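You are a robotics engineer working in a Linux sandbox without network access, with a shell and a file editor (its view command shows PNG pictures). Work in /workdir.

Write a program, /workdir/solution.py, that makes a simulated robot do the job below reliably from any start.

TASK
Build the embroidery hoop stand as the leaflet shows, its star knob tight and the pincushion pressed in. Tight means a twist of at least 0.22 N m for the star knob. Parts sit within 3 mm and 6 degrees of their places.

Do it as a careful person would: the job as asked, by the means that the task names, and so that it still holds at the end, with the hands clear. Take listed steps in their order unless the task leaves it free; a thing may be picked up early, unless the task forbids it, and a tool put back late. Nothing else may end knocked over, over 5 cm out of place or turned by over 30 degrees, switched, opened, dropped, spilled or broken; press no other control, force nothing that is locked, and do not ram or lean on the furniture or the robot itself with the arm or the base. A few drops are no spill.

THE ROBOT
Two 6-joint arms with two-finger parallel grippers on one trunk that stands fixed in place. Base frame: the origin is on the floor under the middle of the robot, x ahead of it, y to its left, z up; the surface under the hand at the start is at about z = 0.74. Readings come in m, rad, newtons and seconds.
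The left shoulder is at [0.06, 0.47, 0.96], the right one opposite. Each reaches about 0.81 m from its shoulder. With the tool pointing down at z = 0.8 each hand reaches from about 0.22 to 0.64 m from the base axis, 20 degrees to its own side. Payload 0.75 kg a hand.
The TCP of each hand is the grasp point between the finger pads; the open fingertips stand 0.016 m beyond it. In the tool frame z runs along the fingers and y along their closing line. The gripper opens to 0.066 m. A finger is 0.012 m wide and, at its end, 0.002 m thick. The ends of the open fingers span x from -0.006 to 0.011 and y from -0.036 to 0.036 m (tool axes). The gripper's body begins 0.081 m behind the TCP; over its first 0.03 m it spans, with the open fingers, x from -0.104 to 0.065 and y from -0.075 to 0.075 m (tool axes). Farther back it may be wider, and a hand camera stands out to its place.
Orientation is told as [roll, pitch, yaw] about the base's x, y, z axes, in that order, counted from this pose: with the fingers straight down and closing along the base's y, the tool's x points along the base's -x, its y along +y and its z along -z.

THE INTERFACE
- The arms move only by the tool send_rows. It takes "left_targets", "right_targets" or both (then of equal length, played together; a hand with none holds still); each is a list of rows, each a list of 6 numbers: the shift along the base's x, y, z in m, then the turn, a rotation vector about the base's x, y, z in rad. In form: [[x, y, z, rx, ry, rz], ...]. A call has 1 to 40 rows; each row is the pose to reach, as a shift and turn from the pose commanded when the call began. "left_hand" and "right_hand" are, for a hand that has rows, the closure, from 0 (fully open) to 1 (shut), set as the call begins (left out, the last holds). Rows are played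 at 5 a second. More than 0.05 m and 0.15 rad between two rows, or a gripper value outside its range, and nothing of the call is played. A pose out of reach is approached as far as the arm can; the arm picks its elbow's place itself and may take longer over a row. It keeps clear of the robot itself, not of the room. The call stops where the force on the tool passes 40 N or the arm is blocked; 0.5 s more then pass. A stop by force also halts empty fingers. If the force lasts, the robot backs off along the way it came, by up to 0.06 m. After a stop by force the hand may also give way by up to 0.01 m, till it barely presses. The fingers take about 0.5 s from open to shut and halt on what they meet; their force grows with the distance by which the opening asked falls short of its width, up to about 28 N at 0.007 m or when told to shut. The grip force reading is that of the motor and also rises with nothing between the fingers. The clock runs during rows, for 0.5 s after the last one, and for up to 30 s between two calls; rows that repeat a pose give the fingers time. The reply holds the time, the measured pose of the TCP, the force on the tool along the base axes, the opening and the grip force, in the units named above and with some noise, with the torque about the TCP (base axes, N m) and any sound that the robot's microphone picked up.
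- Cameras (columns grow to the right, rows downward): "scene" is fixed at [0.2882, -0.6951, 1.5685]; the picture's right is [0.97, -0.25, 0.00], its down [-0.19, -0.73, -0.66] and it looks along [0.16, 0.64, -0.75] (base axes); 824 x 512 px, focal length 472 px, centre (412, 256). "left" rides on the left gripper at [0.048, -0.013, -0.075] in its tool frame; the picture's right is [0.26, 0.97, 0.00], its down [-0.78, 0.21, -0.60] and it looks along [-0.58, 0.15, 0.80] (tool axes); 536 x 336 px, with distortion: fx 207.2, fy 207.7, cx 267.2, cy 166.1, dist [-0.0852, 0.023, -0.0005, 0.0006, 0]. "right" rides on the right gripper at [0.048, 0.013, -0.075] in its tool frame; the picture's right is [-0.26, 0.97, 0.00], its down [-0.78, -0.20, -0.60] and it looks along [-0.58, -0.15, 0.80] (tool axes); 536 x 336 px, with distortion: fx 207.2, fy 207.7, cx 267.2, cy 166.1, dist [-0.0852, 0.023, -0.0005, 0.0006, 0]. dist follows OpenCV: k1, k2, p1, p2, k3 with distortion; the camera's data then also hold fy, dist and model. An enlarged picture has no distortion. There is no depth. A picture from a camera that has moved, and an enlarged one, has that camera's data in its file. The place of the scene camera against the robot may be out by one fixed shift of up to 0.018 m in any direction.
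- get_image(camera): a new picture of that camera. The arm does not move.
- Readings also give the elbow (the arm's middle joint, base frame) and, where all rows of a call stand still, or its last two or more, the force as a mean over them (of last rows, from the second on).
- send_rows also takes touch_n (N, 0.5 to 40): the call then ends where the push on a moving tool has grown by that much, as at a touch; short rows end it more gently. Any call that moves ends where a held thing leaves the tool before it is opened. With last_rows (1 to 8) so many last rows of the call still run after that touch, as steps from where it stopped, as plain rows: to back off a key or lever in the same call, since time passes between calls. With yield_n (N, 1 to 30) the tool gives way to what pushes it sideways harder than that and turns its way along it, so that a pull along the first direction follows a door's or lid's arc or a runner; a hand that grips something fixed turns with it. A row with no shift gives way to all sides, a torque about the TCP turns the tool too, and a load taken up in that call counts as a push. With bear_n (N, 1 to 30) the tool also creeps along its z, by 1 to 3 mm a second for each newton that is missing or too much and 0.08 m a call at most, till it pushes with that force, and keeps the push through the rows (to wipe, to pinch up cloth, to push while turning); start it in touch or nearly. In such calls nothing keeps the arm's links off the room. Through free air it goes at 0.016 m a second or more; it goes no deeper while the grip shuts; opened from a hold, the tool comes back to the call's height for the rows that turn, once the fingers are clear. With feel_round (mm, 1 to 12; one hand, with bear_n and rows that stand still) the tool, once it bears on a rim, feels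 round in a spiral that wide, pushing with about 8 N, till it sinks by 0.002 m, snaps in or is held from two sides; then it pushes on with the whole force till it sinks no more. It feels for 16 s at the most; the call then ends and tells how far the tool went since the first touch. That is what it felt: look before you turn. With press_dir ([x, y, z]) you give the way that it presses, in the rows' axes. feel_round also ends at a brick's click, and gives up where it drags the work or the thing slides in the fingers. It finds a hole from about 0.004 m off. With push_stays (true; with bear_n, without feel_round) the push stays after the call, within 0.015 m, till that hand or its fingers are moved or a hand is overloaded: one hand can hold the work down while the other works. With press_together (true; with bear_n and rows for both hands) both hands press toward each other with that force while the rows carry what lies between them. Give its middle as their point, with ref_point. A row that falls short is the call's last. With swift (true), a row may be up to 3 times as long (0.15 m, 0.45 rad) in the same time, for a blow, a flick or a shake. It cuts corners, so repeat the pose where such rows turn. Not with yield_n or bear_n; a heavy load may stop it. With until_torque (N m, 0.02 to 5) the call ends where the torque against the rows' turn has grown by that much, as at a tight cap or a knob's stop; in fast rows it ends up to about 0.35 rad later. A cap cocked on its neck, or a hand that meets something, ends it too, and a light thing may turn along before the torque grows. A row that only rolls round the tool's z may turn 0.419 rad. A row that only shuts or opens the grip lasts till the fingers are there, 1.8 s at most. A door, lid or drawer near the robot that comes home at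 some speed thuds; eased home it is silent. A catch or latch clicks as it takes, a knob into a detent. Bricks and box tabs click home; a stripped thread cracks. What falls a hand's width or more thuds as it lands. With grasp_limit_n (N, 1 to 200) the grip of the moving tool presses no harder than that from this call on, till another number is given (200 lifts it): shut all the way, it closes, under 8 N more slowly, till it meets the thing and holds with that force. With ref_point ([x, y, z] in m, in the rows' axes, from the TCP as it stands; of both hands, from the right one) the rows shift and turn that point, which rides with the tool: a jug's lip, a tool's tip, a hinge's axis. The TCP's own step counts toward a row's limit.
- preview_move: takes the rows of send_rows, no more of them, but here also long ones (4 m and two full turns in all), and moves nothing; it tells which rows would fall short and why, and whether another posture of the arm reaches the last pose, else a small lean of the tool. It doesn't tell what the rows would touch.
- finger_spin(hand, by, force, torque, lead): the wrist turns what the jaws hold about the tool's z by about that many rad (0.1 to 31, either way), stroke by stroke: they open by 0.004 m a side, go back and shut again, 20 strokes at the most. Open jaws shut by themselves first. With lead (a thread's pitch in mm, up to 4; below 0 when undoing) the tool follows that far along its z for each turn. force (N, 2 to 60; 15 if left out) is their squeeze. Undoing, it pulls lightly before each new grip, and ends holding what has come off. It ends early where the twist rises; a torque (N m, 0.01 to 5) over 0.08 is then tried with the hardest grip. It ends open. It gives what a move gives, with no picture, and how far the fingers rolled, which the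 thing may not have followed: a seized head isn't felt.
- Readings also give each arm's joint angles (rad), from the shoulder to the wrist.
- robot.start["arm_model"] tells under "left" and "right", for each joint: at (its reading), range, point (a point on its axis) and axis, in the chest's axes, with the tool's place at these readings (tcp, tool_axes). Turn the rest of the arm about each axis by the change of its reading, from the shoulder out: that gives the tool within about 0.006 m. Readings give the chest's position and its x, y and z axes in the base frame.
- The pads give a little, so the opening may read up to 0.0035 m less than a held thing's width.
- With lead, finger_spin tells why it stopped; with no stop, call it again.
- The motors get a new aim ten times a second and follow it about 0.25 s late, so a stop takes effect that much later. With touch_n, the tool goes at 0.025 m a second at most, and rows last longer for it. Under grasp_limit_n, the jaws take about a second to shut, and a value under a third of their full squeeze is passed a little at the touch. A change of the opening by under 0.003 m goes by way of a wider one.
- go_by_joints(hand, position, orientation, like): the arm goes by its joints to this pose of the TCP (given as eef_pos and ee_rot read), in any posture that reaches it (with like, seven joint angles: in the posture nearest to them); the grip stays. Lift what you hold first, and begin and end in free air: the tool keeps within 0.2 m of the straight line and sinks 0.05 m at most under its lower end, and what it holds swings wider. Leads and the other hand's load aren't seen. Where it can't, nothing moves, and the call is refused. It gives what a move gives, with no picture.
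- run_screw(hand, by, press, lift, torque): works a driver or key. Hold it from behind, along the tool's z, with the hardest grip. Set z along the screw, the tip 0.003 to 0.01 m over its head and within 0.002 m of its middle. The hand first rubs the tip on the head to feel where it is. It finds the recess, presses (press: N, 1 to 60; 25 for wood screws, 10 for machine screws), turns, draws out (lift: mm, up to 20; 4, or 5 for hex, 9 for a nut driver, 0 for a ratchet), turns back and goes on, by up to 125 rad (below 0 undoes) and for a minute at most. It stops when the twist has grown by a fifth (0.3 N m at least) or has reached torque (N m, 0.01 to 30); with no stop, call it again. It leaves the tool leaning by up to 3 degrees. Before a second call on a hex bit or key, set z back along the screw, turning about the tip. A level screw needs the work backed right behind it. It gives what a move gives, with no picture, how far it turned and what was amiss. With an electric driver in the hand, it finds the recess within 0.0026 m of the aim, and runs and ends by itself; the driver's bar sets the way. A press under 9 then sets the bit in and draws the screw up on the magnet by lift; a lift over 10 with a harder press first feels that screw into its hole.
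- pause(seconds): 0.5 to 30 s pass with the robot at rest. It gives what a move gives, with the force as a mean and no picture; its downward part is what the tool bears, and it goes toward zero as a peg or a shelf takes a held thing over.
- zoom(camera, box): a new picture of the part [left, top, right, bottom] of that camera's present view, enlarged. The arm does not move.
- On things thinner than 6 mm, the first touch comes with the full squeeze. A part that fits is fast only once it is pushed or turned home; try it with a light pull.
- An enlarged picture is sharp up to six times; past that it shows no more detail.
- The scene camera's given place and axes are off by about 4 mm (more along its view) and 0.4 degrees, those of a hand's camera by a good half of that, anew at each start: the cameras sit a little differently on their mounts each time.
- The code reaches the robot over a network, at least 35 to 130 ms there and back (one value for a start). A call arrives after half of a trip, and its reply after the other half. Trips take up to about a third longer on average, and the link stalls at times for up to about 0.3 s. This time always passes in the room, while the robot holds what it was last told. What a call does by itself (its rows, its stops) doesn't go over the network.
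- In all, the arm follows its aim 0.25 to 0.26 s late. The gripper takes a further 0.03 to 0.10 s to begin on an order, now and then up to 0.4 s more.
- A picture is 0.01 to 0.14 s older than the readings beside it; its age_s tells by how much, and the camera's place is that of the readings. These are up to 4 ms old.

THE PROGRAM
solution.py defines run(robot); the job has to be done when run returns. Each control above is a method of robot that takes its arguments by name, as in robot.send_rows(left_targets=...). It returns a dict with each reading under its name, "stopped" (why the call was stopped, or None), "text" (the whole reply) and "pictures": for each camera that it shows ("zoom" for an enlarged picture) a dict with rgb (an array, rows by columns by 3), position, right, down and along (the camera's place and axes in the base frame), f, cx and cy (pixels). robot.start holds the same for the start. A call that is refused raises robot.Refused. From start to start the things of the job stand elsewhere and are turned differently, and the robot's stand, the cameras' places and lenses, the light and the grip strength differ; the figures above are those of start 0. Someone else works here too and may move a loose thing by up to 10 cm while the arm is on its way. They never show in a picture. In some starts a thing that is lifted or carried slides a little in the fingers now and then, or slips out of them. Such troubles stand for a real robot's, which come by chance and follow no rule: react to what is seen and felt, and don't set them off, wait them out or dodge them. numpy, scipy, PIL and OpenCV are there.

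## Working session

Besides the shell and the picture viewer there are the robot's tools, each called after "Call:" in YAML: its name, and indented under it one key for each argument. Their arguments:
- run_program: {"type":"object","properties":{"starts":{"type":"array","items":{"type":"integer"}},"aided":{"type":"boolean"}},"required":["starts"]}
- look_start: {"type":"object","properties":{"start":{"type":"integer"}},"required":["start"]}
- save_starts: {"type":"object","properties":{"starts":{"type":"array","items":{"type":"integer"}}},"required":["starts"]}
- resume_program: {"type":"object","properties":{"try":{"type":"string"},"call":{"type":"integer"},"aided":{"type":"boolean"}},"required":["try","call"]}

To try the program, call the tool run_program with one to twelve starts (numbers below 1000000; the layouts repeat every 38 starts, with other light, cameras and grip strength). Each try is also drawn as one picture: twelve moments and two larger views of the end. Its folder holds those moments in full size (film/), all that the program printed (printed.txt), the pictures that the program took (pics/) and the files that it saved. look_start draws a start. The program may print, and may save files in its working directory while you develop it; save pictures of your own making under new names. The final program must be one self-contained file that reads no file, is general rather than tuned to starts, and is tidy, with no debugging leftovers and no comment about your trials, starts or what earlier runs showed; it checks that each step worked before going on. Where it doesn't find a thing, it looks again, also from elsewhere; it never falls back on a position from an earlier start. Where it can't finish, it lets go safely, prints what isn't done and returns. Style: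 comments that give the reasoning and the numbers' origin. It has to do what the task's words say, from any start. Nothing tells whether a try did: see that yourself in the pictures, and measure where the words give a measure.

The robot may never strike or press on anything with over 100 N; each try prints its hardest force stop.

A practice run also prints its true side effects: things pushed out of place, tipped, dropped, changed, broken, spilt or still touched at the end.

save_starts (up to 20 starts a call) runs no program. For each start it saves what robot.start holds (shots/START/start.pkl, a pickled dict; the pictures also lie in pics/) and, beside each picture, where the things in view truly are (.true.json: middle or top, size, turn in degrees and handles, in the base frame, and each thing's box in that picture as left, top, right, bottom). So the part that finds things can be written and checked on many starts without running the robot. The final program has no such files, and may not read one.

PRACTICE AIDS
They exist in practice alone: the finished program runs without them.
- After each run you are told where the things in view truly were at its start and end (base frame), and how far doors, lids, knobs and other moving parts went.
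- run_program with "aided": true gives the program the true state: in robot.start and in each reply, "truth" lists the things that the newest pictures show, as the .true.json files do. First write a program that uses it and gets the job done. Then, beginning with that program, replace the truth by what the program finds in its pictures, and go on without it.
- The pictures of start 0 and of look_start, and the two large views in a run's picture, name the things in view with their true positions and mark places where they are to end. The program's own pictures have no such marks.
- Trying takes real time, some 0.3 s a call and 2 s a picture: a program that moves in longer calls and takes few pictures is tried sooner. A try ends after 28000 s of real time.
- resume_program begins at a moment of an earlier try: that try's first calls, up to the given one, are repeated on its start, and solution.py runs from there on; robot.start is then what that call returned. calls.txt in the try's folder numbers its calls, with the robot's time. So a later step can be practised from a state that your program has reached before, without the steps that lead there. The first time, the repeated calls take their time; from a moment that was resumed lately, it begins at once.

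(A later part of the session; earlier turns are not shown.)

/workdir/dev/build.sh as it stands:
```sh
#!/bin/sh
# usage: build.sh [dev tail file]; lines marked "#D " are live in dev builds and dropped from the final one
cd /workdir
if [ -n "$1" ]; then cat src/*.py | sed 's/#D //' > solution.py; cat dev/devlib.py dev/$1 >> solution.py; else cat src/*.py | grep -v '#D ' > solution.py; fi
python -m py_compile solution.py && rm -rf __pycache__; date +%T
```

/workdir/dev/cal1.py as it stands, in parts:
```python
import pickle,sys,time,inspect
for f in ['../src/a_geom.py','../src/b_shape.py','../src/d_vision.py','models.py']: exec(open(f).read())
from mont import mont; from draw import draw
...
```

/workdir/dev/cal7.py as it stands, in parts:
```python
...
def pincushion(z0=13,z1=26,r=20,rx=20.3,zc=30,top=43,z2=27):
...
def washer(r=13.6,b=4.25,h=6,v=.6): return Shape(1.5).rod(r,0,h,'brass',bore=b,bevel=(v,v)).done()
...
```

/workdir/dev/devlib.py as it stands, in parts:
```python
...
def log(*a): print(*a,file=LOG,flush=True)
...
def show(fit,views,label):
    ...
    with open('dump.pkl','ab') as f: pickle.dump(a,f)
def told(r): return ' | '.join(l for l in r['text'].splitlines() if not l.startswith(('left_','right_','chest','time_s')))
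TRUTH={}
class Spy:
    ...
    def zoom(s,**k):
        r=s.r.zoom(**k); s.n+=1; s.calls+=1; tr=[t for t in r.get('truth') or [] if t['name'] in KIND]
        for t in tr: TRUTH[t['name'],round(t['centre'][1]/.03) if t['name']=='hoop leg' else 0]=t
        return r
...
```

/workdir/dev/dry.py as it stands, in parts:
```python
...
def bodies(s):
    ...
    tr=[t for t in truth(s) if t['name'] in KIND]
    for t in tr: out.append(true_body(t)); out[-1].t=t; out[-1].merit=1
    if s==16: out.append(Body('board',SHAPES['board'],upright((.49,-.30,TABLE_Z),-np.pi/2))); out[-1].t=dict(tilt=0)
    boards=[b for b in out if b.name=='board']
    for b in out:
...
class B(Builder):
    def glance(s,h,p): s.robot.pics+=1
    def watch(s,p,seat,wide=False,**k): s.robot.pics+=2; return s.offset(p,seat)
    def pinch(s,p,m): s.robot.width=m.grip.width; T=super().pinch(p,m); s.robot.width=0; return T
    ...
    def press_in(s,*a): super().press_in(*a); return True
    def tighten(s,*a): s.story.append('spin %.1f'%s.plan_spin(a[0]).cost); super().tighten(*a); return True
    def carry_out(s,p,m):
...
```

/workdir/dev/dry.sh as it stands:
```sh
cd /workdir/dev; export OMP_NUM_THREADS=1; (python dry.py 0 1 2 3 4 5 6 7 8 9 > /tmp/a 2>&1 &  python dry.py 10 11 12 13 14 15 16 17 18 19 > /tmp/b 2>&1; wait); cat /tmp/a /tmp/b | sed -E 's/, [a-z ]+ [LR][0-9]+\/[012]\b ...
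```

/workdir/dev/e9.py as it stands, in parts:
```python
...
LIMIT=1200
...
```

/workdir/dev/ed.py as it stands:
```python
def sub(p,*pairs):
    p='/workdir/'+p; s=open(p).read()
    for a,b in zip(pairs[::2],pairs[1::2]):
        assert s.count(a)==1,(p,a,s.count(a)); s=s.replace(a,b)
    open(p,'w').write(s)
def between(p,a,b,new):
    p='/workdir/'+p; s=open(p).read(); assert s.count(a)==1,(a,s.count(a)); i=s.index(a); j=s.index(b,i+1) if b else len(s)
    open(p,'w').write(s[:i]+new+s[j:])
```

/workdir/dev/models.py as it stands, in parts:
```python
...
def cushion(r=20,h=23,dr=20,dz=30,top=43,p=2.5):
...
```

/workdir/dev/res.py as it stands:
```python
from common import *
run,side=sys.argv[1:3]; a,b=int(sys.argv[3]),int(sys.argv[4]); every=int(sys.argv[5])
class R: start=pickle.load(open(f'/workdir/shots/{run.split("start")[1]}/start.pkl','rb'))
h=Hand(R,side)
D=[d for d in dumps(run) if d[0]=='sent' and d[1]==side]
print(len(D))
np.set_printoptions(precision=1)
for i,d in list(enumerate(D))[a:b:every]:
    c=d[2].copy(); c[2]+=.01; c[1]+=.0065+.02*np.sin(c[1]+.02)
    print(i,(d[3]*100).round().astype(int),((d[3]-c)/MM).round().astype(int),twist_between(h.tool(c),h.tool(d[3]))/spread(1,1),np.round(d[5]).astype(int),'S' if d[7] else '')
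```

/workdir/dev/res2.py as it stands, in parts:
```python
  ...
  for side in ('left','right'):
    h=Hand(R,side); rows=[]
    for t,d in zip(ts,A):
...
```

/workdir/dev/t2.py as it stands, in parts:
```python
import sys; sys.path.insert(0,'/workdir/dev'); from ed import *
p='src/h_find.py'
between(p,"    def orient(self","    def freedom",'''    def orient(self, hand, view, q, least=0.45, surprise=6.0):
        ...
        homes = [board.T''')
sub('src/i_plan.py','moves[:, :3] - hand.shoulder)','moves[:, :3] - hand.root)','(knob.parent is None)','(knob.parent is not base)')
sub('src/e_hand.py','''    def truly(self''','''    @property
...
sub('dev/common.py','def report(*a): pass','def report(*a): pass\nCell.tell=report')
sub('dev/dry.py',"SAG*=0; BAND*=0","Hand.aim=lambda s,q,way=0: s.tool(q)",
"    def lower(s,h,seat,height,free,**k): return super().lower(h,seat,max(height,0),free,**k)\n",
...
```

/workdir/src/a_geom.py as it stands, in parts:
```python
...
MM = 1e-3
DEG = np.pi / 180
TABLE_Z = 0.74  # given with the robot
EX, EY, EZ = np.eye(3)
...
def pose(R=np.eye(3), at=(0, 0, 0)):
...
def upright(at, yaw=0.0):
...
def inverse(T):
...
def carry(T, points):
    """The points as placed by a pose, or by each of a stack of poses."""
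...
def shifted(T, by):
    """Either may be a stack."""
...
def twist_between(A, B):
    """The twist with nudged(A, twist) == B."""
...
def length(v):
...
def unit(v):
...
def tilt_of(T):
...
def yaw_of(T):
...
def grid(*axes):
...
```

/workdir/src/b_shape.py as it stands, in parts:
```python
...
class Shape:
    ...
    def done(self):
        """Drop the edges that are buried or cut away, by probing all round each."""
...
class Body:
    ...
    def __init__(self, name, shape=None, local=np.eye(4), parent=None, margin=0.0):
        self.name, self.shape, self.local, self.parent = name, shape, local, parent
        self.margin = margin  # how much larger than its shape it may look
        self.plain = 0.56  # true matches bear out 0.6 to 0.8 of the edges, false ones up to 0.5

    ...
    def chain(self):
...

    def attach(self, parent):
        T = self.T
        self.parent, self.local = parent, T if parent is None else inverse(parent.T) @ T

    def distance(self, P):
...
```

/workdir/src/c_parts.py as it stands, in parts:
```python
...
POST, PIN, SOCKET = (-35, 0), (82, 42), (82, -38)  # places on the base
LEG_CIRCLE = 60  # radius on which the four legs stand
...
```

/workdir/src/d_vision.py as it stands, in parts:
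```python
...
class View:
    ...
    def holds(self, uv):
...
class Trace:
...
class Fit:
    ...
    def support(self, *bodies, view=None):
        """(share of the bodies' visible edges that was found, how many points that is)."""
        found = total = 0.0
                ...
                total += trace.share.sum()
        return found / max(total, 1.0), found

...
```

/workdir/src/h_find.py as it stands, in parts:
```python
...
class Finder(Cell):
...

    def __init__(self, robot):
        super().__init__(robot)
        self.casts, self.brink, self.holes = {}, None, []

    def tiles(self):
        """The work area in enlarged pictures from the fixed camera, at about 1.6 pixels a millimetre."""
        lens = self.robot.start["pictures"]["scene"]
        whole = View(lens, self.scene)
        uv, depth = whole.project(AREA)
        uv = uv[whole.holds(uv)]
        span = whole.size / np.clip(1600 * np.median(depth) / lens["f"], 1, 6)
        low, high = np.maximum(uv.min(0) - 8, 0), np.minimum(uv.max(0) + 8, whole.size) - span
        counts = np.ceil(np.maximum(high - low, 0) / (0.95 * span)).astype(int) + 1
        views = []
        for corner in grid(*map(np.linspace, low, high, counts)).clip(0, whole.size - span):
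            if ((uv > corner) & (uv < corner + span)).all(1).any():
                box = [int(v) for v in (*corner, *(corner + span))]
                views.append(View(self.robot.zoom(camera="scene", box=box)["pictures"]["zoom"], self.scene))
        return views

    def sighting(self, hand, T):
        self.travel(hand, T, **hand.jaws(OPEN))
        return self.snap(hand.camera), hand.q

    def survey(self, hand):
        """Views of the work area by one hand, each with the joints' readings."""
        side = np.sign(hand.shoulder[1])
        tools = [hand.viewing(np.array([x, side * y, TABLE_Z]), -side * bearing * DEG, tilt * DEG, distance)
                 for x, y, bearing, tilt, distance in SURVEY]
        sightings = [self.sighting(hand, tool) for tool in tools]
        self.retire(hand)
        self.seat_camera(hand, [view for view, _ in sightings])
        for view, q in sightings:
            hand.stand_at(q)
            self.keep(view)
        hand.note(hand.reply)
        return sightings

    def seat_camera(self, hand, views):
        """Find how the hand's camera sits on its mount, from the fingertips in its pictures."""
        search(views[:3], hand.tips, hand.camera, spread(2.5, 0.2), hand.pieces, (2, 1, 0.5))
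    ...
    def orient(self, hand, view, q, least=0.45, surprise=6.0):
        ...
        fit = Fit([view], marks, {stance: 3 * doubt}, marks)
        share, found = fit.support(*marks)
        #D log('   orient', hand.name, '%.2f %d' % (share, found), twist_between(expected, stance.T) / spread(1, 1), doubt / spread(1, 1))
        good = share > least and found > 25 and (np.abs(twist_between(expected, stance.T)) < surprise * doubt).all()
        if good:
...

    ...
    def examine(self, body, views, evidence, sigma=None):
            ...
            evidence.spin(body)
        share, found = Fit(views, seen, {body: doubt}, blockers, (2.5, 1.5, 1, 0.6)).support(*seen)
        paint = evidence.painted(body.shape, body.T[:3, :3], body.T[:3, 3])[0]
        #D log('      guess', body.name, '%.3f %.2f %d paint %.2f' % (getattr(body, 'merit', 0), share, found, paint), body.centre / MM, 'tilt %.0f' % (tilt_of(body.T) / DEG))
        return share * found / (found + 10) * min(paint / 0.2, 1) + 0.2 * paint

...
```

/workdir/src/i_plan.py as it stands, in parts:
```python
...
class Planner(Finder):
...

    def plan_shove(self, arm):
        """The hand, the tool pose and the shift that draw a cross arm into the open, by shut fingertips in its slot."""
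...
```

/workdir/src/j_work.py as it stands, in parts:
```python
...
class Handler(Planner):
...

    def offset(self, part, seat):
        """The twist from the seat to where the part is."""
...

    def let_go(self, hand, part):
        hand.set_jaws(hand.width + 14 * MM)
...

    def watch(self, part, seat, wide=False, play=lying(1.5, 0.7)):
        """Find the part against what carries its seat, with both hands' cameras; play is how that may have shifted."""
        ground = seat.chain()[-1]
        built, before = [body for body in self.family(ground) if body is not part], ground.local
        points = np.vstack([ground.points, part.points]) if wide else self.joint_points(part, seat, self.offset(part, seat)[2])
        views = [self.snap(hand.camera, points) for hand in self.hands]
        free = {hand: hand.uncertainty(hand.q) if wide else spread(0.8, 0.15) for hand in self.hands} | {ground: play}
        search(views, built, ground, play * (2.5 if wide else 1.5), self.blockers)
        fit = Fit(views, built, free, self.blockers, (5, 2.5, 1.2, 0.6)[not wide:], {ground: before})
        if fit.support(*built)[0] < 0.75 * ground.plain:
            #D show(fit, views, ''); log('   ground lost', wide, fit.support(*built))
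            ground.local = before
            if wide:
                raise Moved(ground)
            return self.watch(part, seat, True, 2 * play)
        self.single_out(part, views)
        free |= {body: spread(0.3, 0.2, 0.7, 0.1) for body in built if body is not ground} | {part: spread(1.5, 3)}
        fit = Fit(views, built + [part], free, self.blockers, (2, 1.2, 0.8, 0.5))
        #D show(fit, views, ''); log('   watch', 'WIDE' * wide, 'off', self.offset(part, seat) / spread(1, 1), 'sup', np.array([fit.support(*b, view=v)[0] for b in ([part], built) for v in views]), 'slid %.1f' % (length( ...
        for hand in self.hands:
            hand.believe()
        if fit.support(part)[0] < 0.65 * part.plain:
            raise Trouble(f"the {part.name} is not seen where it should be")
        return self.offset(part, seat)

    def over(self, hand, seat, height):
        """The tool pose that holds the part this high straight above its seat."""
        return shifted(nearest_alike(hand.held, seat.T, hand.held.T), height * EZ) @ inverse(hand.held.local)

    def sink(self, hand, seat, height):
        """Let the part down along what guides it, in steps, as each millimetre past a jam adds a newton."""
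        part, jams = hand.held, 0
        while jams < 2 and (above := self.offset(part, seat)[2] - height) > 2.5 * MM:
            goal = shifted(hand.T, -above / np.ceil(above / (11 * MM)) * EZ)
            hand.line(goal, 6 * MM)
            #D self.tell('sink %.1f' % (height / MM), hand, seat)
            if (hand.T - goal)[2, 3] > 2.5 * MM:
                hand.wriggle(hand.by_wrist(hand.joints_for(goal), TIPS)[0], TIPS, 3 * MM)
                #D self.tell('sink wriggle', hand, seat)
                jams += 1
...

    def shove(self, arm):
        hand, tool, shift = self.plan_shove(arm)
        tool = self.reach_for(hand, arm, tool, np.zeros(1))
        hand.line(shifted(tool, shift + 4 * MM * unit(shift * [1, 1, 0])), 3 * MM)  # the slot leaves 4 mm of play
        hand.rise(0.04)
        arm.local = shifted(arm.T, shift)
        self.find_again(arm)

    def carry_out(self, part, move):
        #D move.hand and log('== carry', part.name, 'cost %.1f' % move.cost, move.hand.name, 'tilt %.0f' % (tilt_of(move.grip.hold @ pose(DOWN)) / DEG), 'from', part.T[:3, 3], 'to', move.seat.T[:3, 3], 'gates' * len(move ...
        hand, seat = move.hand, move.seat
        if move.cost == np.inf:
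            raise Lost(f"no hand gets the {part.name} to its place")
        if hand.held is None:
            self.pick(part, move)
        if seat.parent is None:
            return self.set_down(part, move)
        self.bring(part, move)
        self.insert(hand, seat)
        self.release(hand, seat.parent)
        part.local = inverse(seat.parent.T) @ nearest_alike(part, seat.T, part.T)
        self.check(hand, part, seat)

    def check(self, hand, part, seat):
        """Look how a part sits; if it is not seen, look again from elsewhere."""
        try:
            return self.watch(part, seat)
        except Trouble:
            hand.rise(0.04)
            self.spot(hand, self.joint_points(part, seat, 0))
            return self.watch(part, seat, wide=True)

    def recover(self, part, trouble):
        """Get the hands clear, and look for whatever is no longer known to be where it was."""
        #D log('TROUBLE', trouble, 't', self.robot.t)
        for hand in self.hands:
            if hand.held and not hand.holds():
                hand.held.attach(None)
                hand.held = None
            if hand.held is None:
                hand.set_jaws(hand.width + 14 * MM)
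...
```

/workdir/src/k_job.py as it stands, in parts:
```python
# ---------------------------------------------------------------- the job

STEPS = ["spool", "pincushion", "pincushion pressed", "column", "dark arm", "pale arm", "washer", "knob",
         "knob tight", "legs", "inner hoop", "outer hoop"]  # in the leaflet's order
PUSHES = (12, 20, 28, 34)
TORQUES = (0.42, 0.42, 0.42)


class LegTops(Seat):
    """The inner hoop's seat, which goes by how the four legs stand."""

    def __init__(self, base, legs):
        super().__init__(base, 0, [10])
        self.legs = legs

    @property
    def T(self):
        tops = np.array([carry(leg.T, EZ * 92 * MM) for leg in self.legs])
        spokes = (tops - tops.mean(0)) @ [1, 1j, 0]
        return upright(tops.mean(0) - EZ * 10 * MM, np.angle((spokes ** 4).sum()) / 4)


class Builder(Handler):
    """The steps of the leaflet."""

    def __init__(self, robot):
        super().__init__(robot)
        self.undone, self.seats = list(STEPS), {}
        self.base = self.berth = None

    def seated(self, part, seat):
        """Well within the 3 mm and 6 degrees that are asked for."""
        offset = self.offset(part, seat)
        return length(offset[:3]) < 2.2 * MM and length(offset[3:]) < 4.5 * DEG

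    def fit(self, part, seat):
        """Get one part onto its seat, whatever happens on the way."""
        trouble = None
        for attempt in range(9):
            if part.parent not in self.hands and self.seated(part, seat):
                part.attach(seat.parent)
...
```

```bash
cd /workdir/dev; python - <<'E'
from ed import *
sub('src/b_shape.py','''        self.margin = margin  # how''','''        self.home = local  # where on its parent it was put
        self.margin = margin  # how''','''        self.parent, self.local = parent, T if parent is None else inverse(parent.T) @ T
''','''        self.parent = parent
        self.home = self.local = T if parent is None else inverse(parent.T) @ T
''','''    def attach(self, parent):
        T = self.T
''','''    def attach(self, parent, T=None):
        """Let it ride on another body, or on none, from where it is or from the pose T."""
        T = self.T if T is None else T
''')
sub('src/d_vision.py','''was found, how many points that is)."""''','''was found, how many points are visible)."""''','max(total, 1.0), found','max(total, 1.0), total')
sub('src/h_find.py','share, found = fit.support(*marks)','share, visible = fit.support(*marks)',"% (share, found), twist","% (share, visible), twist",'share > least and found > 25','share > least and visible > 40',
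'share, found = Fit(views, seen','share, visible = Fit(views, seen','share, found, paint)','share, visible, paint)','share * found / (found + 10)','share * visible / (visible + 14)')
between('src/j_work.py','    def offset(self','    def let_go(','''    def __init__(self, robot):
        super().__init__(robot)
        self.subject = None  # the thing that a hand last went for

    def offset(self, part, seat):
        """The twist from the seat to where the part is."""
        return twist_between(nearest_alike(part, seat.T, part.T), part.T)

    def glance(self, hand, part):
        """Look at a part, and at what carries it, with the hand that is about to take it."""
        root = part.chain()[-1]
        family, before, radius = self.family(root), root.local, root.shape.radius
        points = np.vstack([root.points, part.points])
        view = self.snap(hand.camera, root.centre + (points - root.centre) * (1 + 12 * MM / radius))
        sigma = 3 * MM / radius / DEG
        doubt = spread(2, 0.2, sigma, 0.3) if tilt_of(root.T) < 1 * DEG else spread(2, sigma / 2)
        search([view], family, root, doubt * 1.5, self.blockers)
        fit = Fit([view], family, {hand: hand.uncertainty(hand.q), root: doubt}, self.blockers, (2.5, 1.2, 0.6), {root: before})
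        #D show(fit, [view], ''); log('   glance', part.name, np.array(fit.support(*family) + fit.support(part)) * [100, 1, 100, 1], 'drift', twist_between(hand.truly(hand.q, hand.errors), hand.T) / spread(1, 1), 'moved', twist_between(before, root.local) / spread(1, 1))
        # Two things that bear each other out need not be as plain as one alone.
        for body, seen in ((root, family), (part, [part])):
            if fit.support(*seen)[0] < body.plain * (1 if part is root else 0.7):
                root.local = before
                raise Moved(body)
        hand.believe()

    def hover(self, hand, part, tool, openings):
        """Bring the fingers to just short of this pose at the part, as far open as there is room for.

        Gives the pose as corrected by a last look.
        """
        self.subject = part
        hold, out = inverse(part.T) @ tool, way_out(tool)
        clear = (part.points @ out).max() - carry(tool, TIPS) @ out + 12 * MM
        self.travel(hand, hand.raised(shifted(tool, out * clear), 15 * MM), **hand.jaws(OPEN))
        self.glance(hand, part)
        tool = nearest_alike(part, part.T, tool @ inverse(hold)) @ hold
        room = np.array([self.clearance(tool[None], gripper_skin(round(width / MM) + 3), self.standing(part))[0]
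                         for width in openings])
        opening = openings[room > min(room.max() - 0.1 * MM, 0)].max()
        hand.line(shifted(tool, out * clear), **hand.jaws(opening))
        hand.line(shifted(tool, out * 5 * MM))
        return tool

    def pinch(self, part, move):
        """Shut the jaws on the part. Gives the tool pose that was aimed at."""
        hand, width = move.hand, move.grip.width
        tool = self.hover(hand, part, move.pick, width + np.array([10, 14, 18, 22]) * MM)
        for _ in range(3):
            hand.approach(tool, TIPS)
            miss = twist_between(tool, hand.T)
            #D log('   at grip', miss / spread(1, 1), 'open %.0f' % (hand.width / MM))
            if length(miss[:2]) < 2 * MM and abs(miss[2]) < 1.2 * MM + 0.05 * part.shape.high[2]:
                break
        if length(miss[:3]) > 5 * MM:
            raise Trouble(f"the fingers do not get round the {part.name}")
        hand.set_jaws(0)
        #D log('   gripped %.1f of %.1f' % (hand.width / MM, width / MM), twist_between(tool, hand.T) / spread(1, 1), 't', hand.reply['time_s'])
        if not -(3.5 * MM + 0.1 * width) < hand.width - width < 3 * MM:  # the pads give
            raise Trouble(f"the jaws shut to {hand.width / MM:.0f} mm on the {part.name}")
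        return tool

    def pick(self, part, move):
        hand, meant = move.hand, inverse(self.pinch(part, move)) @ part.T
        hand.held, hand.grip = part, move.grip
        part.attach(hand)
        part.local = shifted(part.local, (meant - part.local)[1, 3] * EY)  # the jaws centre it
        hand.rise(25 * MM, 6 * MM)

''')
between('src/j_work.py','    def watch(self','    def over(self','''    def watch(self, part, seat, wide=False, play=lying(1.5, 0.7)):
        """Find the part against what carries its seat, with both hands' cameras; play is how that may have shifted.

        A wide look also makes sure that all that is built so far is still in place.
        """
        ground = seat.chain()[-1]
        built = [body for body in self.family(ground) if body is not part]
        before = {body: body.local for body in (ground, part, *self.hands)}
        points = np.vstack([ground.points, part.points]) if wide else self.joint_points(part, seat, self.offset(part, seat)[2])
        points = np.vstack([points, points.mean(0) + grid(*[(-30 * MM, 30 * MM)] * 3)])
        views = [self.snap(hand.camera, points) for hand in self.hands]
        free = {hand: hand.uncertainty(hand.q) if wide else spread(0.8, 0.15) for hand in self.hands} | {ground: play}
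        search(views, built, ground, play * (2.5 if wide else 1.5), self.blockers)
        for hand, view in zip(self.hands, views) if wide else ():
            search([view], built, hand, free[hand], self.blockers, (2, 1.5, 0.8))
        fit = Fit(views, built, free, self.blockers, (2.5, 1.2, 0.6), before)
        if fit.support(*built)[0] < 0.75 * ground.plain:
            #D show(fit, views, ''); log('   ground lost', wide, fit.support(*built))
            for body, local in before.items():
                body.local = local
            if wide:
                raise Moved(ground)
            return self.watch(part, seat, True, 2 * play)
        self.single_out(part, views)
        free |= {body: spread(0.4, 0.7, 1.5, 0.15) for body in built[1:]} | {part: spread(1.5, 2)}
        fit = Fit(views, built + [part], free, self.blockers, (2, 1.2, 0.8, 0.5), before | {b: b.home for b in built[1:]})
        #D show(fit, views, ''); log('   watch', 'WIDE' * wide, 'off', self.offset(part, seat) / spread(1, 1), 'sup', np.array([fit.support(*b, view=v)[0] for b in ([part], built) for v in views]), 'slid %.1f' % (length(twist_between(before[ground], ground.local)[:3]) / MM), *['LOW %s %d/%d' % (b.name, 100 * fit.support(b)[0], fit.support(b)[1]) for b in built if fit.support(b)[0] < .5 and fit.support(b)[1] > 12], 'drift', *[twist_between(h.truly(h.q, h.errors), h.T)[:3] / MM for h in self.hands])
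        for hand in self.hands:
            hand.believe()
        if fit.support(part)[0] < 0.65 * part.plain:
            part.local = before[part]
            raise Trouble(f"the {part.name} is not seen where it should be")
        for body in built[1:] if wide and ground.name == "base" else ():
            share, visible = fit.support(body)
            if (0.55 * body.plain - share) * visible > 5:
                raise Moved(body)
        return self.offset(part, seat)

''')
between('src/j_work.py','    def shove(self',None,'''    def shove(self, arm):
        hand, tool, shift = self.plan_shove(arm)
        #D log('== shove', arm.name, hand.name, shift / MM, 'call', self.robot.calls, 't', self.robot.t)
        tool = self.hover(hand, arm, tool, np.zeros(1))
        pressing = hand.approach(tool, TIPS, lift=7 * MM)
        #D log('   in slot', twist_between(tool, hand.T) / spread(1, 1))
        if (hand.T - tool)[2, 3] > 3 * MM:
            hand.wriggle(pressing, TIPS, 4 * MM)
        hand.line(shifted(tool, shift + 4 * MM * unit(shift * [1, 1, 0])), 3 * MM)  # the slot leaves 4 mm of play
        #D log('   shoved', twist_between(tool, hand.T) / spread(1, 1))
        hand.rise(0.04)
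        arm.local = shifted(arm.T, shift)
        self.find_again(arm)

    def carry_out(self, part, move):
        #D move.hand and log('== carry', part.name, 'cost %.1f' % move.cost, move.hand.name, 'tilt %.0f' % (tilt_of(move.grip.hold @ pose(DOWN)) / DEG), 'from', part.T[:3, 3], 'to', move.seat.T[:3, 3], 'gates' * len(move.seat.gates[:1]), 'call', self.robot.calls, 't', self.robot.t)
        hand, seat = move.hand, move.seat
        if move.cost > 8 and part.name.endswith("arm") and self.options(part)[0].min() > 4:
            return self.shove(part)
        if move.cost == np.inf:
            raise Lost(f"no hand gets the {part.name} to its place")
        if hand.held is None:
            self.pick(part, move)
        if seat.parent is None:
            return self.set_down(part, move)
        self.bring(part, move)
        try:
            self.insert(hand, seat)
        except Trouble:
            if hand.holds():  # else it may well have dropped home
                raise
        self.release(hand, seat.parent)
        self.check(hand, part, seat)

    def check(self, hand, part, seat, play=lying(1.5, 0.7)):
        """Look whether a part has gone home or hangs where it was let go; failing both, look from elsewhere."""
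        home = nearest_alike(part, seat.T, part.T)
        for guess in (home, part.T):
            part.attach(seat.parent, guess)
            with contextlib.suppress(Trouble):
                return self.watch(part, seat, True, play)
        hand.rise(0.04)
        part.attach(seat.parent, home)
        self.spot(hand, self.joint_points(part, seat, 0))
        return self.watch(part, seat, True, 2 * play)

    def recover(self, trouble):
        """Get the hands clear, and look for whatever is no longer known to be where it was."""
        for hand in self.hands:
            if hand.held and not hand.holds():
                hand.held.attach(None)
                hand.held = None
            if hand.held is None:
                hand.set_jaws(hand.width + 14 * MM)
            hand.rise(0.05)
            hand.anchor()
        lost = trouble.body if isinstance(trouble, Moved) else self.subject
        if lost.parent not in self.hands:
            self.find_again(lost)
        for hand in self.hands:
            if hand.held and lost.name != "base":  # it needs a fresh grip, or has to wait
                self.carry_out(hand.held, self.plan_aside(hand.held, ()))


''')
open('/workdir/src/k_job.py','w').write('''# ---------------------------------------------------------------- the job

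LEGS = ["first leg", "second leg", "third leg", "fourth leg"]
STEPS = ["spool", "pincushion", "pincushion pressed", "column", "dark arm", "pale arm", "washer", "knob",
         "knob tight", *LEGS, "inner hoop", "outer hoop"]  # in the leaflet's order
PATIENCE = 24  # moves and recoveries for one step; clearing the way for the base can take a dozen
EFFORTS = (1, 1.4, 1.7)  # for pressing again; at 20 N each, they stay under the arm's stop at 40 N
TIGHT = 0.45  # N m: the 0.22 asked for, and the 0.2 at most that the wrist reads while turning freely


class LegTops(Seat):
    """The inner hoop's seat, which goes by how the four legs stand."""

    def __init__(self, base, legs):
        super().__init__(base, 0, [10])
        self.legs = legs

    @property
    def T(self):
        tops = np.array([carry(leg.T, EZ * 92 * MM) for leg in self.legs])
        spokes = (tops - tops.mean(0)) @ [1, 1j, 0]
        return upright(tops.mean(0) - EZ * 10 * MM, np.angle((spokes ** 4).sum()) / 4)


class Builder(Handler):
    """The steps of the leaflet."""

    def __init__(self, robot):
        super().__init__(robot)
        self.done = {}  # the part of each step that has been seen to be done
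        self.attempts = collections.Counter()
        self.base = self.berth = None

    @property
    def undone(self):
        return [step for step in STEPS if step not in self.done]

    def the(self, name):
        return self.all(name)[0]

    def seat(self, name):
        base, inner = self.base, self.the("inner hoop")
        return {
            "spool": Seat(base, (*PIN, 24), [30]),
            "pincushion": Seat(base, (*SOCKET, 14.7), [9.3], slack=5),
            "column": Seat(base, (*POST, 24), [67, 49]),
            "dark arm": Seat(base, (*POST, 60), [31, 13]),
            "pale arm": Seat(self.the("dark arm"), 0, [24, 14, 7], np.pi / 2),
            "washer": Seat(base, (*POST, 74), [17.2]),
            "knob": Seat(base, (*POST, 86.8), [4.4]),  # where its thread meets the stud's
            "knob tight": Seat(base, (*POST, 79.4)),
            "inner hoop": LegTops(base, self.all("leg")),
            # Its clamp goes to the base's long side by the pincushion.
            "outer hoop": Seat(inner, (0, 0, 3), [14], yaw_of(base.T) - yaw_of(inner.T), short=9),
        }[name]

    def next_leg(self):
        """The free hole farthest from the hand that brings the legs, so that none stands in its way, and a leg for it."""
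        placed = [self.done[step] for step in LEGS if step in self.done]
        legs = [leg for leg in self.all("leg") if leg not in placed]
        holes = [Seat(self.the(arm), (x, 0, 3), [TENONS["leg"]])
                 for arm in ("dark arm", "pale arm") for x in (LEG_CIRCLE, -LEG_CIRCLE)]
        holes = [hole for hole in holes if all(length(self.offset(leg, hole)[:3]) > 20 * MM for leg in placed)]
        board = self.holes[0][0]
        shoulder = min((hand.shoulder for hand in self.hands), key=lambda at: length(at - board.centre))
        hole = max(holes, key=lambda hole: length(hole.T[:3, 3] - shoulder))
        begun = [leg for leg in legs if leg.parent not in (None, board)]
        return min(begun or legs, key=lambda leg: self.plan(leg, hole).cost), hole

    def fit(self, step):
        """One move of a part towards its seat; the step is done if it is then seen to sit there."""
        part, seat = self.next_leg() if step in LEGS else (self.the(step), self.seat(step))
        self.attempts[step] += 1
        if not self.seated(part, seat):
            self.carry_out(part, self.plan(part, seat, REGRIP_COST * self.attempts[step]))
        if self.seated(part, seat):
            if part.name != "leg":  # only the legs can lean
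                level = upright(seat.T[:3, 3], yaw_of(part.T))
                part.attach(seat.parent, shifted(level, (part.centre - carry(level, part.shape.centre)) * [1, 1, 0]))
            part.attach(seat.parent)
            self.done[step] = part

    def seated(self, part, seat):
        """Pins, posts and rims centre a part to a millimetre once it is down, so height and turn are what count."""
        home = nearest_alike(part, seat.T, part.T)
        shift, turned = part.centre - carry(home, part.shape.centre), twist_between(home, part.T)[3:]
        return (part.parent not in self.hands and length(shift[:2]) < 4.5 * MM and -10 * MM < shift[2] < seat.slack
                and length(turned[:2]) * part.shape.high[0] < 2.5 * MM and abs(turned[2]) < 4.5 * DEG)

    def secure(self, step, part, action):
        """One effort to make a part fast on its seat."""
        if self.attempts[step] == len(EFFORTS):
            raise Lost(f"the {part.name} does not come fast")
        if action(part, EFFORTS[self.attempts[step]]):
            self.done[step] = part
        else:
            self.attempts[step] += 1

    def press_in(self, cushion, effort):
        """Press the pincushion down, then pull by 7 mm: if it is fast, the base comes along."""
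        move, seat = self.plan_hold(cushion), self.seat("pincushion")
        hand = move.hand
        #D log('== press', effort, move.cost, hand.name, 'tilt %.0f' % (tilt_of(move.grip.hold @ pose(DOWN)) / DEG), 'call', self.robot.calls, 't', self.robot.t)
        self.pinch(cushion, move)
        home, resting = hand.T, hand.q
        self.spot(hand, self.joint_points(cushion, seat, 0))
        hand.push(20 * effort)
        cushion.attach(hand, hand.T @ inverse(home) @ cushion.T)
        try:
            hand.line(shifted(home, 7 * MM * EZ), 3 * MM)
            #D log('     pulled', (hand.T - home)[:3, 3] / MM, hand.reply[hand.name + '_wrist_force'])
            gap = self.watch(cushion, seat, wide=True, play=spread(1.5, 1, 0.7, 2))[2]
        finally:
            #D log('     base', tilt_of(self.base.T) / DEG, (self.base.T[2, 3] - TABLE_Z) / MM)
            cushion.attach(self.base, seat.T)
            self.settle(self.base)
            hand.drive([hand.q, resting])
        self.let_go(hand, cushion)
        return gap < 2 * MM

    def screw_down(self, hand, force):
        """Turn the knob stroke by stroke until it withstands the wrist. Its thread takes 6.3 turns; allow for 9."""
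        for _ in range(22):
            if hand.q[5] > STROKE - 0.2:
                hand.drive([hand.q])
                hand.set_jaws(SPINNING.width + 14 * MM)
                hand.drive(np.linspace(hand.q, hand.q - (STROKE + hand.q[5]) * ROLL, 4)[1:])
                hand.set_jaws(0)
                if hand.width < SPINNING.width - 8 * MM:
                    raise Trouble("the knob is gone from between the fingers")
            stopped = hand.twist(min(STROKE - hand.q[5], 2.85), force, until_torque=0.3)
            #D log('     twist', stopped, 'q6 %.0f' % (hand.q[5] / MM), 'tq %.0f' % (hand.torque() * 100), 'F', hand.reply[hand.name + '_wrist_force'], (hand.T - self.the('knob').T)[:3, 3] / MM, 'w %.1f' % (hand.width / MM), 't', self.robot.t)
            # Friction can stop a stroke too, and the reading after a stop is no guide:
            # lean on the knob instead, with turns (rad) that are worth 0.6 to 1 N m.
            for lead in (0.03, 0.04, 0.05) if stopped or hand.torque() > 0.3 else ():
                hand.twist(lead, force)
                #D log('       nip', 'q6 %.0f' % (hand.q[5] / MM), 'tq %.0f' % (hand.torque() * 100), hand.reply['stopped'])
                if hand.torque() > TIGHT:
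                    return True
        return False

    def tighten(self, knob, effort):
        """Screw the knob down, and see that what stopped it is the washer."""
        move, seat = self.plan_spin(knob), self.seat("knob tight")
        hand = move.hand
        #D log('== tighten', effort, move.cost, hand.name, 'call', self.robot.calls, 't', self.robot.t)
        self.retire(self.other(hand))
        gripped = self.pinch(knob, move)
        tight = self.screw_down(hand, 8 * effort)
        hand.drive([hand.q])
        self.base.local = shifted(self.base.T, (hand.T - gripped)[:3, 3] * [1, 1, 0])  # it creeps with the strokes
        self.let_go(hand, knob)
        self.spot(hand, self.joint_points(knob, seat, 0))
        return self.check(hand, knob, seat, lying(3, 4))[2] < seat.slack and tight

    def drag(self, goal):
        """Slide the base to the goal, by its post or by the highest part on that."""
        base = self.base
        handle = next((self.done[step] for step in ("pale arm", "dark arm", "column") if step in self.done), base)
        move = self.plan_hold(handle, goal @ inverse(base.T))
        hand = move.hand
        #D log('== drag', move.cost, hand.name, 'tilt %.0f' % (tilt_of(move.grip.hold @ pose(DOWN)) / DEG), 'call', self.robot.calls, 't', self.robot.t)
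        if move.cost == np.inf:  # then build on where it stands, as far as that goes
            return
        self.pinch(handle, move)
        held, lag = inverse(hand.T) @ base.T, np.zeros(3)
        self.subject = base
        for _ in range(4):  # its friction holds the soft arm back by a centimetre
            hand.line(shifted(goal @ inverse(held), lag), 6 * MM)
            base.local = hand.T @ held
            self.settle(base)
            short = (goal - base.T)[:3, 3]
            #D log('   dragged', twist_between(goal, base.T) / spread(1, 1), hand.reply[hand.name + '_wrist_force'])
            if length(short) < 4 * MM:
                break
            lag += 0.7 * short
        self.let_go(hand, base)
        self.glance(hand, handle)

    def fetch_base(self):
        """One move towards having the base within reach: take a part out of its way, or drag it there."""
        path, crowded = self.plan_slide(self.base, "knob tight" in self.undone)
        if length(path[-1].points - self.base.points).max() > 4 * MM:
            for part in [hand.held for hand in self.hands if hand.held] + crowded:
                # The leaflet shows these two in one picture, so they may go on at once.
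                if part.name in ("spool", "pincushion") and self.plan(part, self.seat(part.name), np.inf).cost < 6:
                    return self.fit(part.name)
                move = self.plan_aside(part, path)
                if move.cost < np.inf or part.name.endswith("arm") and self.options(part)[0].min() > 4:
                    return self.carry_out(part, move)
            self.drag(path[-1].T)
        self.berth = path[-1].points

    def advance(self, step):
        if self.berth is None or length(self.base.points - self.berth).max() > 20 * MM:
            self.fetch_base()
        elif step == "pincushion pressed":
            self.secure(step, self.the("pincushion"), self.press_in)
        elif step == "knob tight":
            self.secure(step, self.the("knob"), self.tighten)
        else:
            self.fit(step)

    def build(self):
        """Work at the first step that is not done; one whose part has come off the stand is not done any more."""
        self.base = self.subject = self.the("base")
        moves, trouble = collections.Counter(), None
        while self.undone:
            step = self.undone[0]
            moves[step] += 1
            if moves[step] > PATIENCE:
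                raise Lost(f"the step '{step}' keeps failing")
            try:
                if trouble:
                    self.recover(trouble)
                else:
                    self.advance(step)
                trouble = None
            except Trouble as error:
                #D log('TROUBLE', error, 't', self.robot.t)
                trouble = trouble or error
            self.done = {step: part for step, part in self.done.items() if self.base in part.chain()}

    def stand_down(self):
        """Put down what is still held, and take the hands away."""
        for hand in self.hands:
            with contextlib.suppress(Trouble, Lost, self.robot.Refused):
                if hand.held and hand.holds():
                    self.carry_out(hand.held, self.plan_aside(hand.held, ()))
            with contextlib.suppress(Trouble, self.robot.Refused):
                hand.held = None
                hand.set_jaws(hand.width + 14 * MM)
                self.retire(hand)


def run(robot):
    builder = Builder(robot)
    try:
        builder.take_stock()
        builder.build()
        print("The stand is built.")
    except (Trouble, Lost, robot.Refused) as error:
        print(f"Giving up, as {error}. Not done: {', '.join(builder.undone)}.")
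    finally:
        builder.stand_down()
''')
E
```

```text
(no output)
```

```bash
cd /workdir/dev; python - <<'E'
from ed import *
sub('src/k_job.py','''        if move.cost == np.inf:  # then build on where it stands, as far as that goes
            return
''','''        if move.cost == np.inf:  # then build on where it stands, as far as that goes
            self.berth = base.points
            return
''','''        self.let_go(hand, base)
''','''        self.berth = carry(goal, base.shape.points)
        self.let_go(hand, base)
''','.max() > 20 * MM:\n            self.fetch_base()','.max() > 15 * MM:\n            self.fetch_base()')
between('src/k_job.py','        if length(path[-1].points - self.base.points).max() > 4 * MM:','    def advance(','''        if length(path[-1].points - self.base.points).max() < 4 * MM:
            self.berth = self.base.points
            return
        for part in [hand.held for hand in self.hands if hand.held] + crowded:
            # The leaflet shows these two in one picture, so they may go on at once.
            if part.name in ("spool", "pincushion") and self.plan(part, self.seat(part.name), np.inf).cost < 6:
                return self.fit(part.name)
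            move = self.plan_aside(part, path)
            if move.cost < np.inf or self.hemmed_in(part):
                return self.carry_out(part, move)
        self.drag(path[-1].T)

''')
sub('src/j_work.py','if move.cost > 8 and part.name.endswith("arm") and self.options(part)[0].min() > 4:','if move.cost > 8 and self.hemmed_in(part):')
sub('src/i_plan.py','''    def plan_shove(self''','''    def hemmed_in(self, part):
        """Round parts can be taken from any side, but a cross arm may lie too close along a board."""
        return part.name.endswith("arm") and self.options(part)[0].min() > 4

    def plan_shove(self''')
sub('dev/devlib.py',"def told(r): return ' | '.join(l for l in r['text'].splitlines() if not l.startswith(('left_','right_','chest','time_s')))",
"""import re
SEEN=collections.Counter()
def told(r):
    s=' | '.join(l for l in r['text'].splitlines() if not l.startswith(('left_','right_','chest','time_s'))); k=re.sub(r'[-\\d.]+|left|right','',s); SEEN[k]+=1
    return s if SEEN[k]<5 else ''""",
"        for t in tr: TRUTH","        for t in tr:\n            if set(t)-{'name','centre','size','yaw','tilt','foot_top_z','box'} and SEEN[t['name']]<2: SEEN[t['name']]+=1; log('TRUTH',t)\n        for t in tr: TRUTH")
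sub('dev/dry.py',"    def tighten(s,*a):","    def screw_down(s,*a): return True\n    def tighten(s,*a):")
open('/workdir/dev/e9.py','w').write('''LIMIT=1700
def run(robot):
    c=Builder(Spy(robot)); log(time.strftime('%T')); c.robot.limit=LIMIT
    try:
        c.take_stock(); c.build(); log('BUILT')
    except (Lost,Trouble) as e: log('GAVE UP',repr(e),c.undone[:1])
    except Exception: log('FAILED',traceback.format_exc()[-900:])
    c.robot.limit=1e9; c.stand_down()
    log('END',c.robot.t,'calls',c.robot.calls,'pics',c.robot.n,'cpu %.0f'%time.process_time(),time.strftime('%T'))
''')
E
sed -i 's/Hand(R,side)/Hand(R,side,[])/' res.py res2.py; cd ..; sh dev/dry.sh
```

```text
Traceback (most recent call last):
  File "/workdir/dev/dry.py", line 55, in <module>
    try: c.build()
         ~~~~~~~^^
  File "/workdir/src/k_job.py", line 220, in build
    self.advance(step)
    ~~~~~~~~~~~~^^^^^^
  File "/workdir/src/k_job.py", line 205, in advance
    self.fit(step)
    ~~~~~~~~^^^^^^
  File "/workdir/src/k_job.py", line 75, in fit
    self.carry_out(part, self.plan(part, seat, REGRIP_COST * self.attempts[step]))
    ~~~~~~~~~~~~~~^^^^^^^^^^^^^^^^^^^^^^^^^^^^^^^^^^^^^^^^^^^^^^^^^^^^^^^^^^^^^^^^
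  File "/workdir/dev/dry.py", line 48, in carry_out
    return super().carry_out(p,m)
           ~~~~~~~~~~~~~~~~~^^^^^
  File "/workdir/src/j_work.py", line 275, in carry_out
    self.check(hand, part, seat)
    ~~~~~~~~~~^^^^^^^^^^^^^^^^^^
  File "/workdir/src/j_work.py", line 283, in check
    return self.watch(part, seat, True, play)
           ~~~~~~~~~~^^^^^^^^^^^^^^^^^^^^^^^^
TypeError: B.watch() takes from 3 to 4 positional arguments but 5 were given
Traceback (most recent call last):
  File "/workdir/dev/dry.py", line 55, in <module>
    try: c.build()
         ~~~~~~~^^
  File "/workdir/src/k_job.py", line 220, in build
    self.advance(step)
    ~~~~~~~~~~~~^^^^^^
  File "/workdir/src/k_job.py", line 199, in advance
    self.fetch_base()
    ~~~~~~~~~~~~~~~^^
  File "/workdir/src/k_job.py", line 191, in fetch_base
    return self.fit(part.name)
           ~~~~~~~~^^^^^^^^^^^
  File "/workdir/src/k_job.py", line 75, in fit
    self.carry_out(part, self.plan(part, seat, REGRIP_COST * self.attempts[step]))
    ~~~~~~~~~~~~~~^^^^^^^^^^^^^^^^^^^^^^^^^^^^^^^^^^^^^^^^^^^^^^^^^^^^^^^^^^^^^^^^
  File "/workdir/dev/dry.py", line 48, in carry_out
    return super().carry_out(p,m)
           ~~~~~~~~~~~~~~~~~^^^^^
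  File "/workdir/src/j_work.py", line 275, in carry_out
    self.check(hand, part, seat)
    ~~~~~~~~~~^^^^^^^^^^^^^^^^^^
  File "/workdir/src/j_work.py", line 283, in check
    return self.watch(part, seat, True, play)
           ~~~~~~~~~~^^^^^^^^^^^^^^^^^^^^^^^^
TypeError: B.watch() takes from 3 to 4 positional arguments but 5 were given
```

```bash
cd /workdir; sed -i 's/def watch(s,p,seat,wide=False,\*\*k)/def watch(s,p,seat,wide=False,play=0)/' dev/dry.py; sh dev/dry.sh 2>&1 | sed -E 's/(slide [^,]*), ([^,]*), \1/\1, \2/g' | cut -c1-420
```

```text
0 t=635  cpu 11: slide [-0.07  0.01  0.49] [0.54 0.66], dark a* L0/3, slide [-0.05  0.01  0.24] [0.56 0.68], spin 0.3, leg R45/3
1 t=630  cpu 11: slide [-0.12  0.01 -0.  ] [0.58 0.55], slide [-0.12  0.01 -0.  ] [0.58 0.55], column R45/4, pale a L80/inf, SHOVE, spin 0.0
2 t=631  cpu 15: slide [-0.13 -0.02  0.49] [0.65 0.56], column* L0/1, knob* R0/3, slide [-0.13 -0.02  0.49] [0.65 0.56], spin 0.2
3 t=620  cpu 8: slide [-0.15 -0.    0.  ] [0.53 0.59], pincus L50/9, spin 0.0
4 t=564  cpu 8: slide [-0.09 -0.01  0.  ] [0.68 0.56], dark a L45/3, spin 0.3
5 t=603  cpu 8: slide [-0.12  0.01  0.  ] [0.56 0.6 ], spin 0.1
6 t=639  cpu 12: slide [-0.04  0.01  0.24] [0.56 0.67], spin 0.2, leg R45/3, outer * R0/6
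7 t=674  cpu 14: slide [-0.07 -0.01  0.  ] [0.56 0.64], dark a* L0/4, pincus L50/6, spin 0.2, outer * R0/5
8 t=610  cpu 10: slide [ 0.  0. -0.] [0.54 0.68], spool* R0/4, spin 0.0, leg R45/3
9 t=595  cpu 8: slide [-0.14  0.08  0.24] [0.56 0.63], spin 0.2
10 t=585  cpu 9: slide [-0.09  0.01 -0.49] [0.56 0.61], pincus R45/3, pale a L0/3, spin 0.3
11 t=723  cpu 14: slide [-0.1   0.01 -0.49] [0.55 0.79], column* R10/4, knob* R10/4, spin 0.0, leg L45/3, leg* R10/6, leg R50/3, outer * R20/8, outer  L40/3
12 t=595  cpu 9: slide [-0.08 -0.02 -0.  ] [0.55 0.57], knob R40/5, spin 0.1
13 t=566  cpu 8: slide [-0.09 -0.03  0.  ] [0.56 0.6 ], spin 0.2
14 t=675  cpu 19: slide [-0.16 -0.04 -0.24] [0.62 0.57], column* L0/1, washer* L10/2, slide [-0.16 -0.04 -0.24] [0.62 0.57], knob* R0/2, spin 0.3
15 t=685  cpu 16: slide [-0.09 -0.    0.  ] [0.55 0.64], pale a* L0/3, washer R40/4, spin 0.0, outer * R0/5
16 t=661  cpu 13: slide [-0.09  0.02  0.  ] [0.56 0.61], washer* L0/2, knob* R30/2, slide [-0.09  0.02  0.  ] [0.56 0.61], column R45/4, spin 0.3, outer  R10/3
17 t=588  cpu 8: slide [-0.04  0.    0.24] [0.56 0.63], spin 0.3
18 t=575  cpu 8: slide [-0.01 -0.04 -0.  ] [0.65 0.56], dark a L40/3, spin 0.2
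19 t=575  cpu 9: slide [-0.08 -0.    0.  ] [0.56 0.59], spin 0.2
```

```bash
cd /workdir; sh dev/build.sh e9.py
```

```text
22:15:58
```

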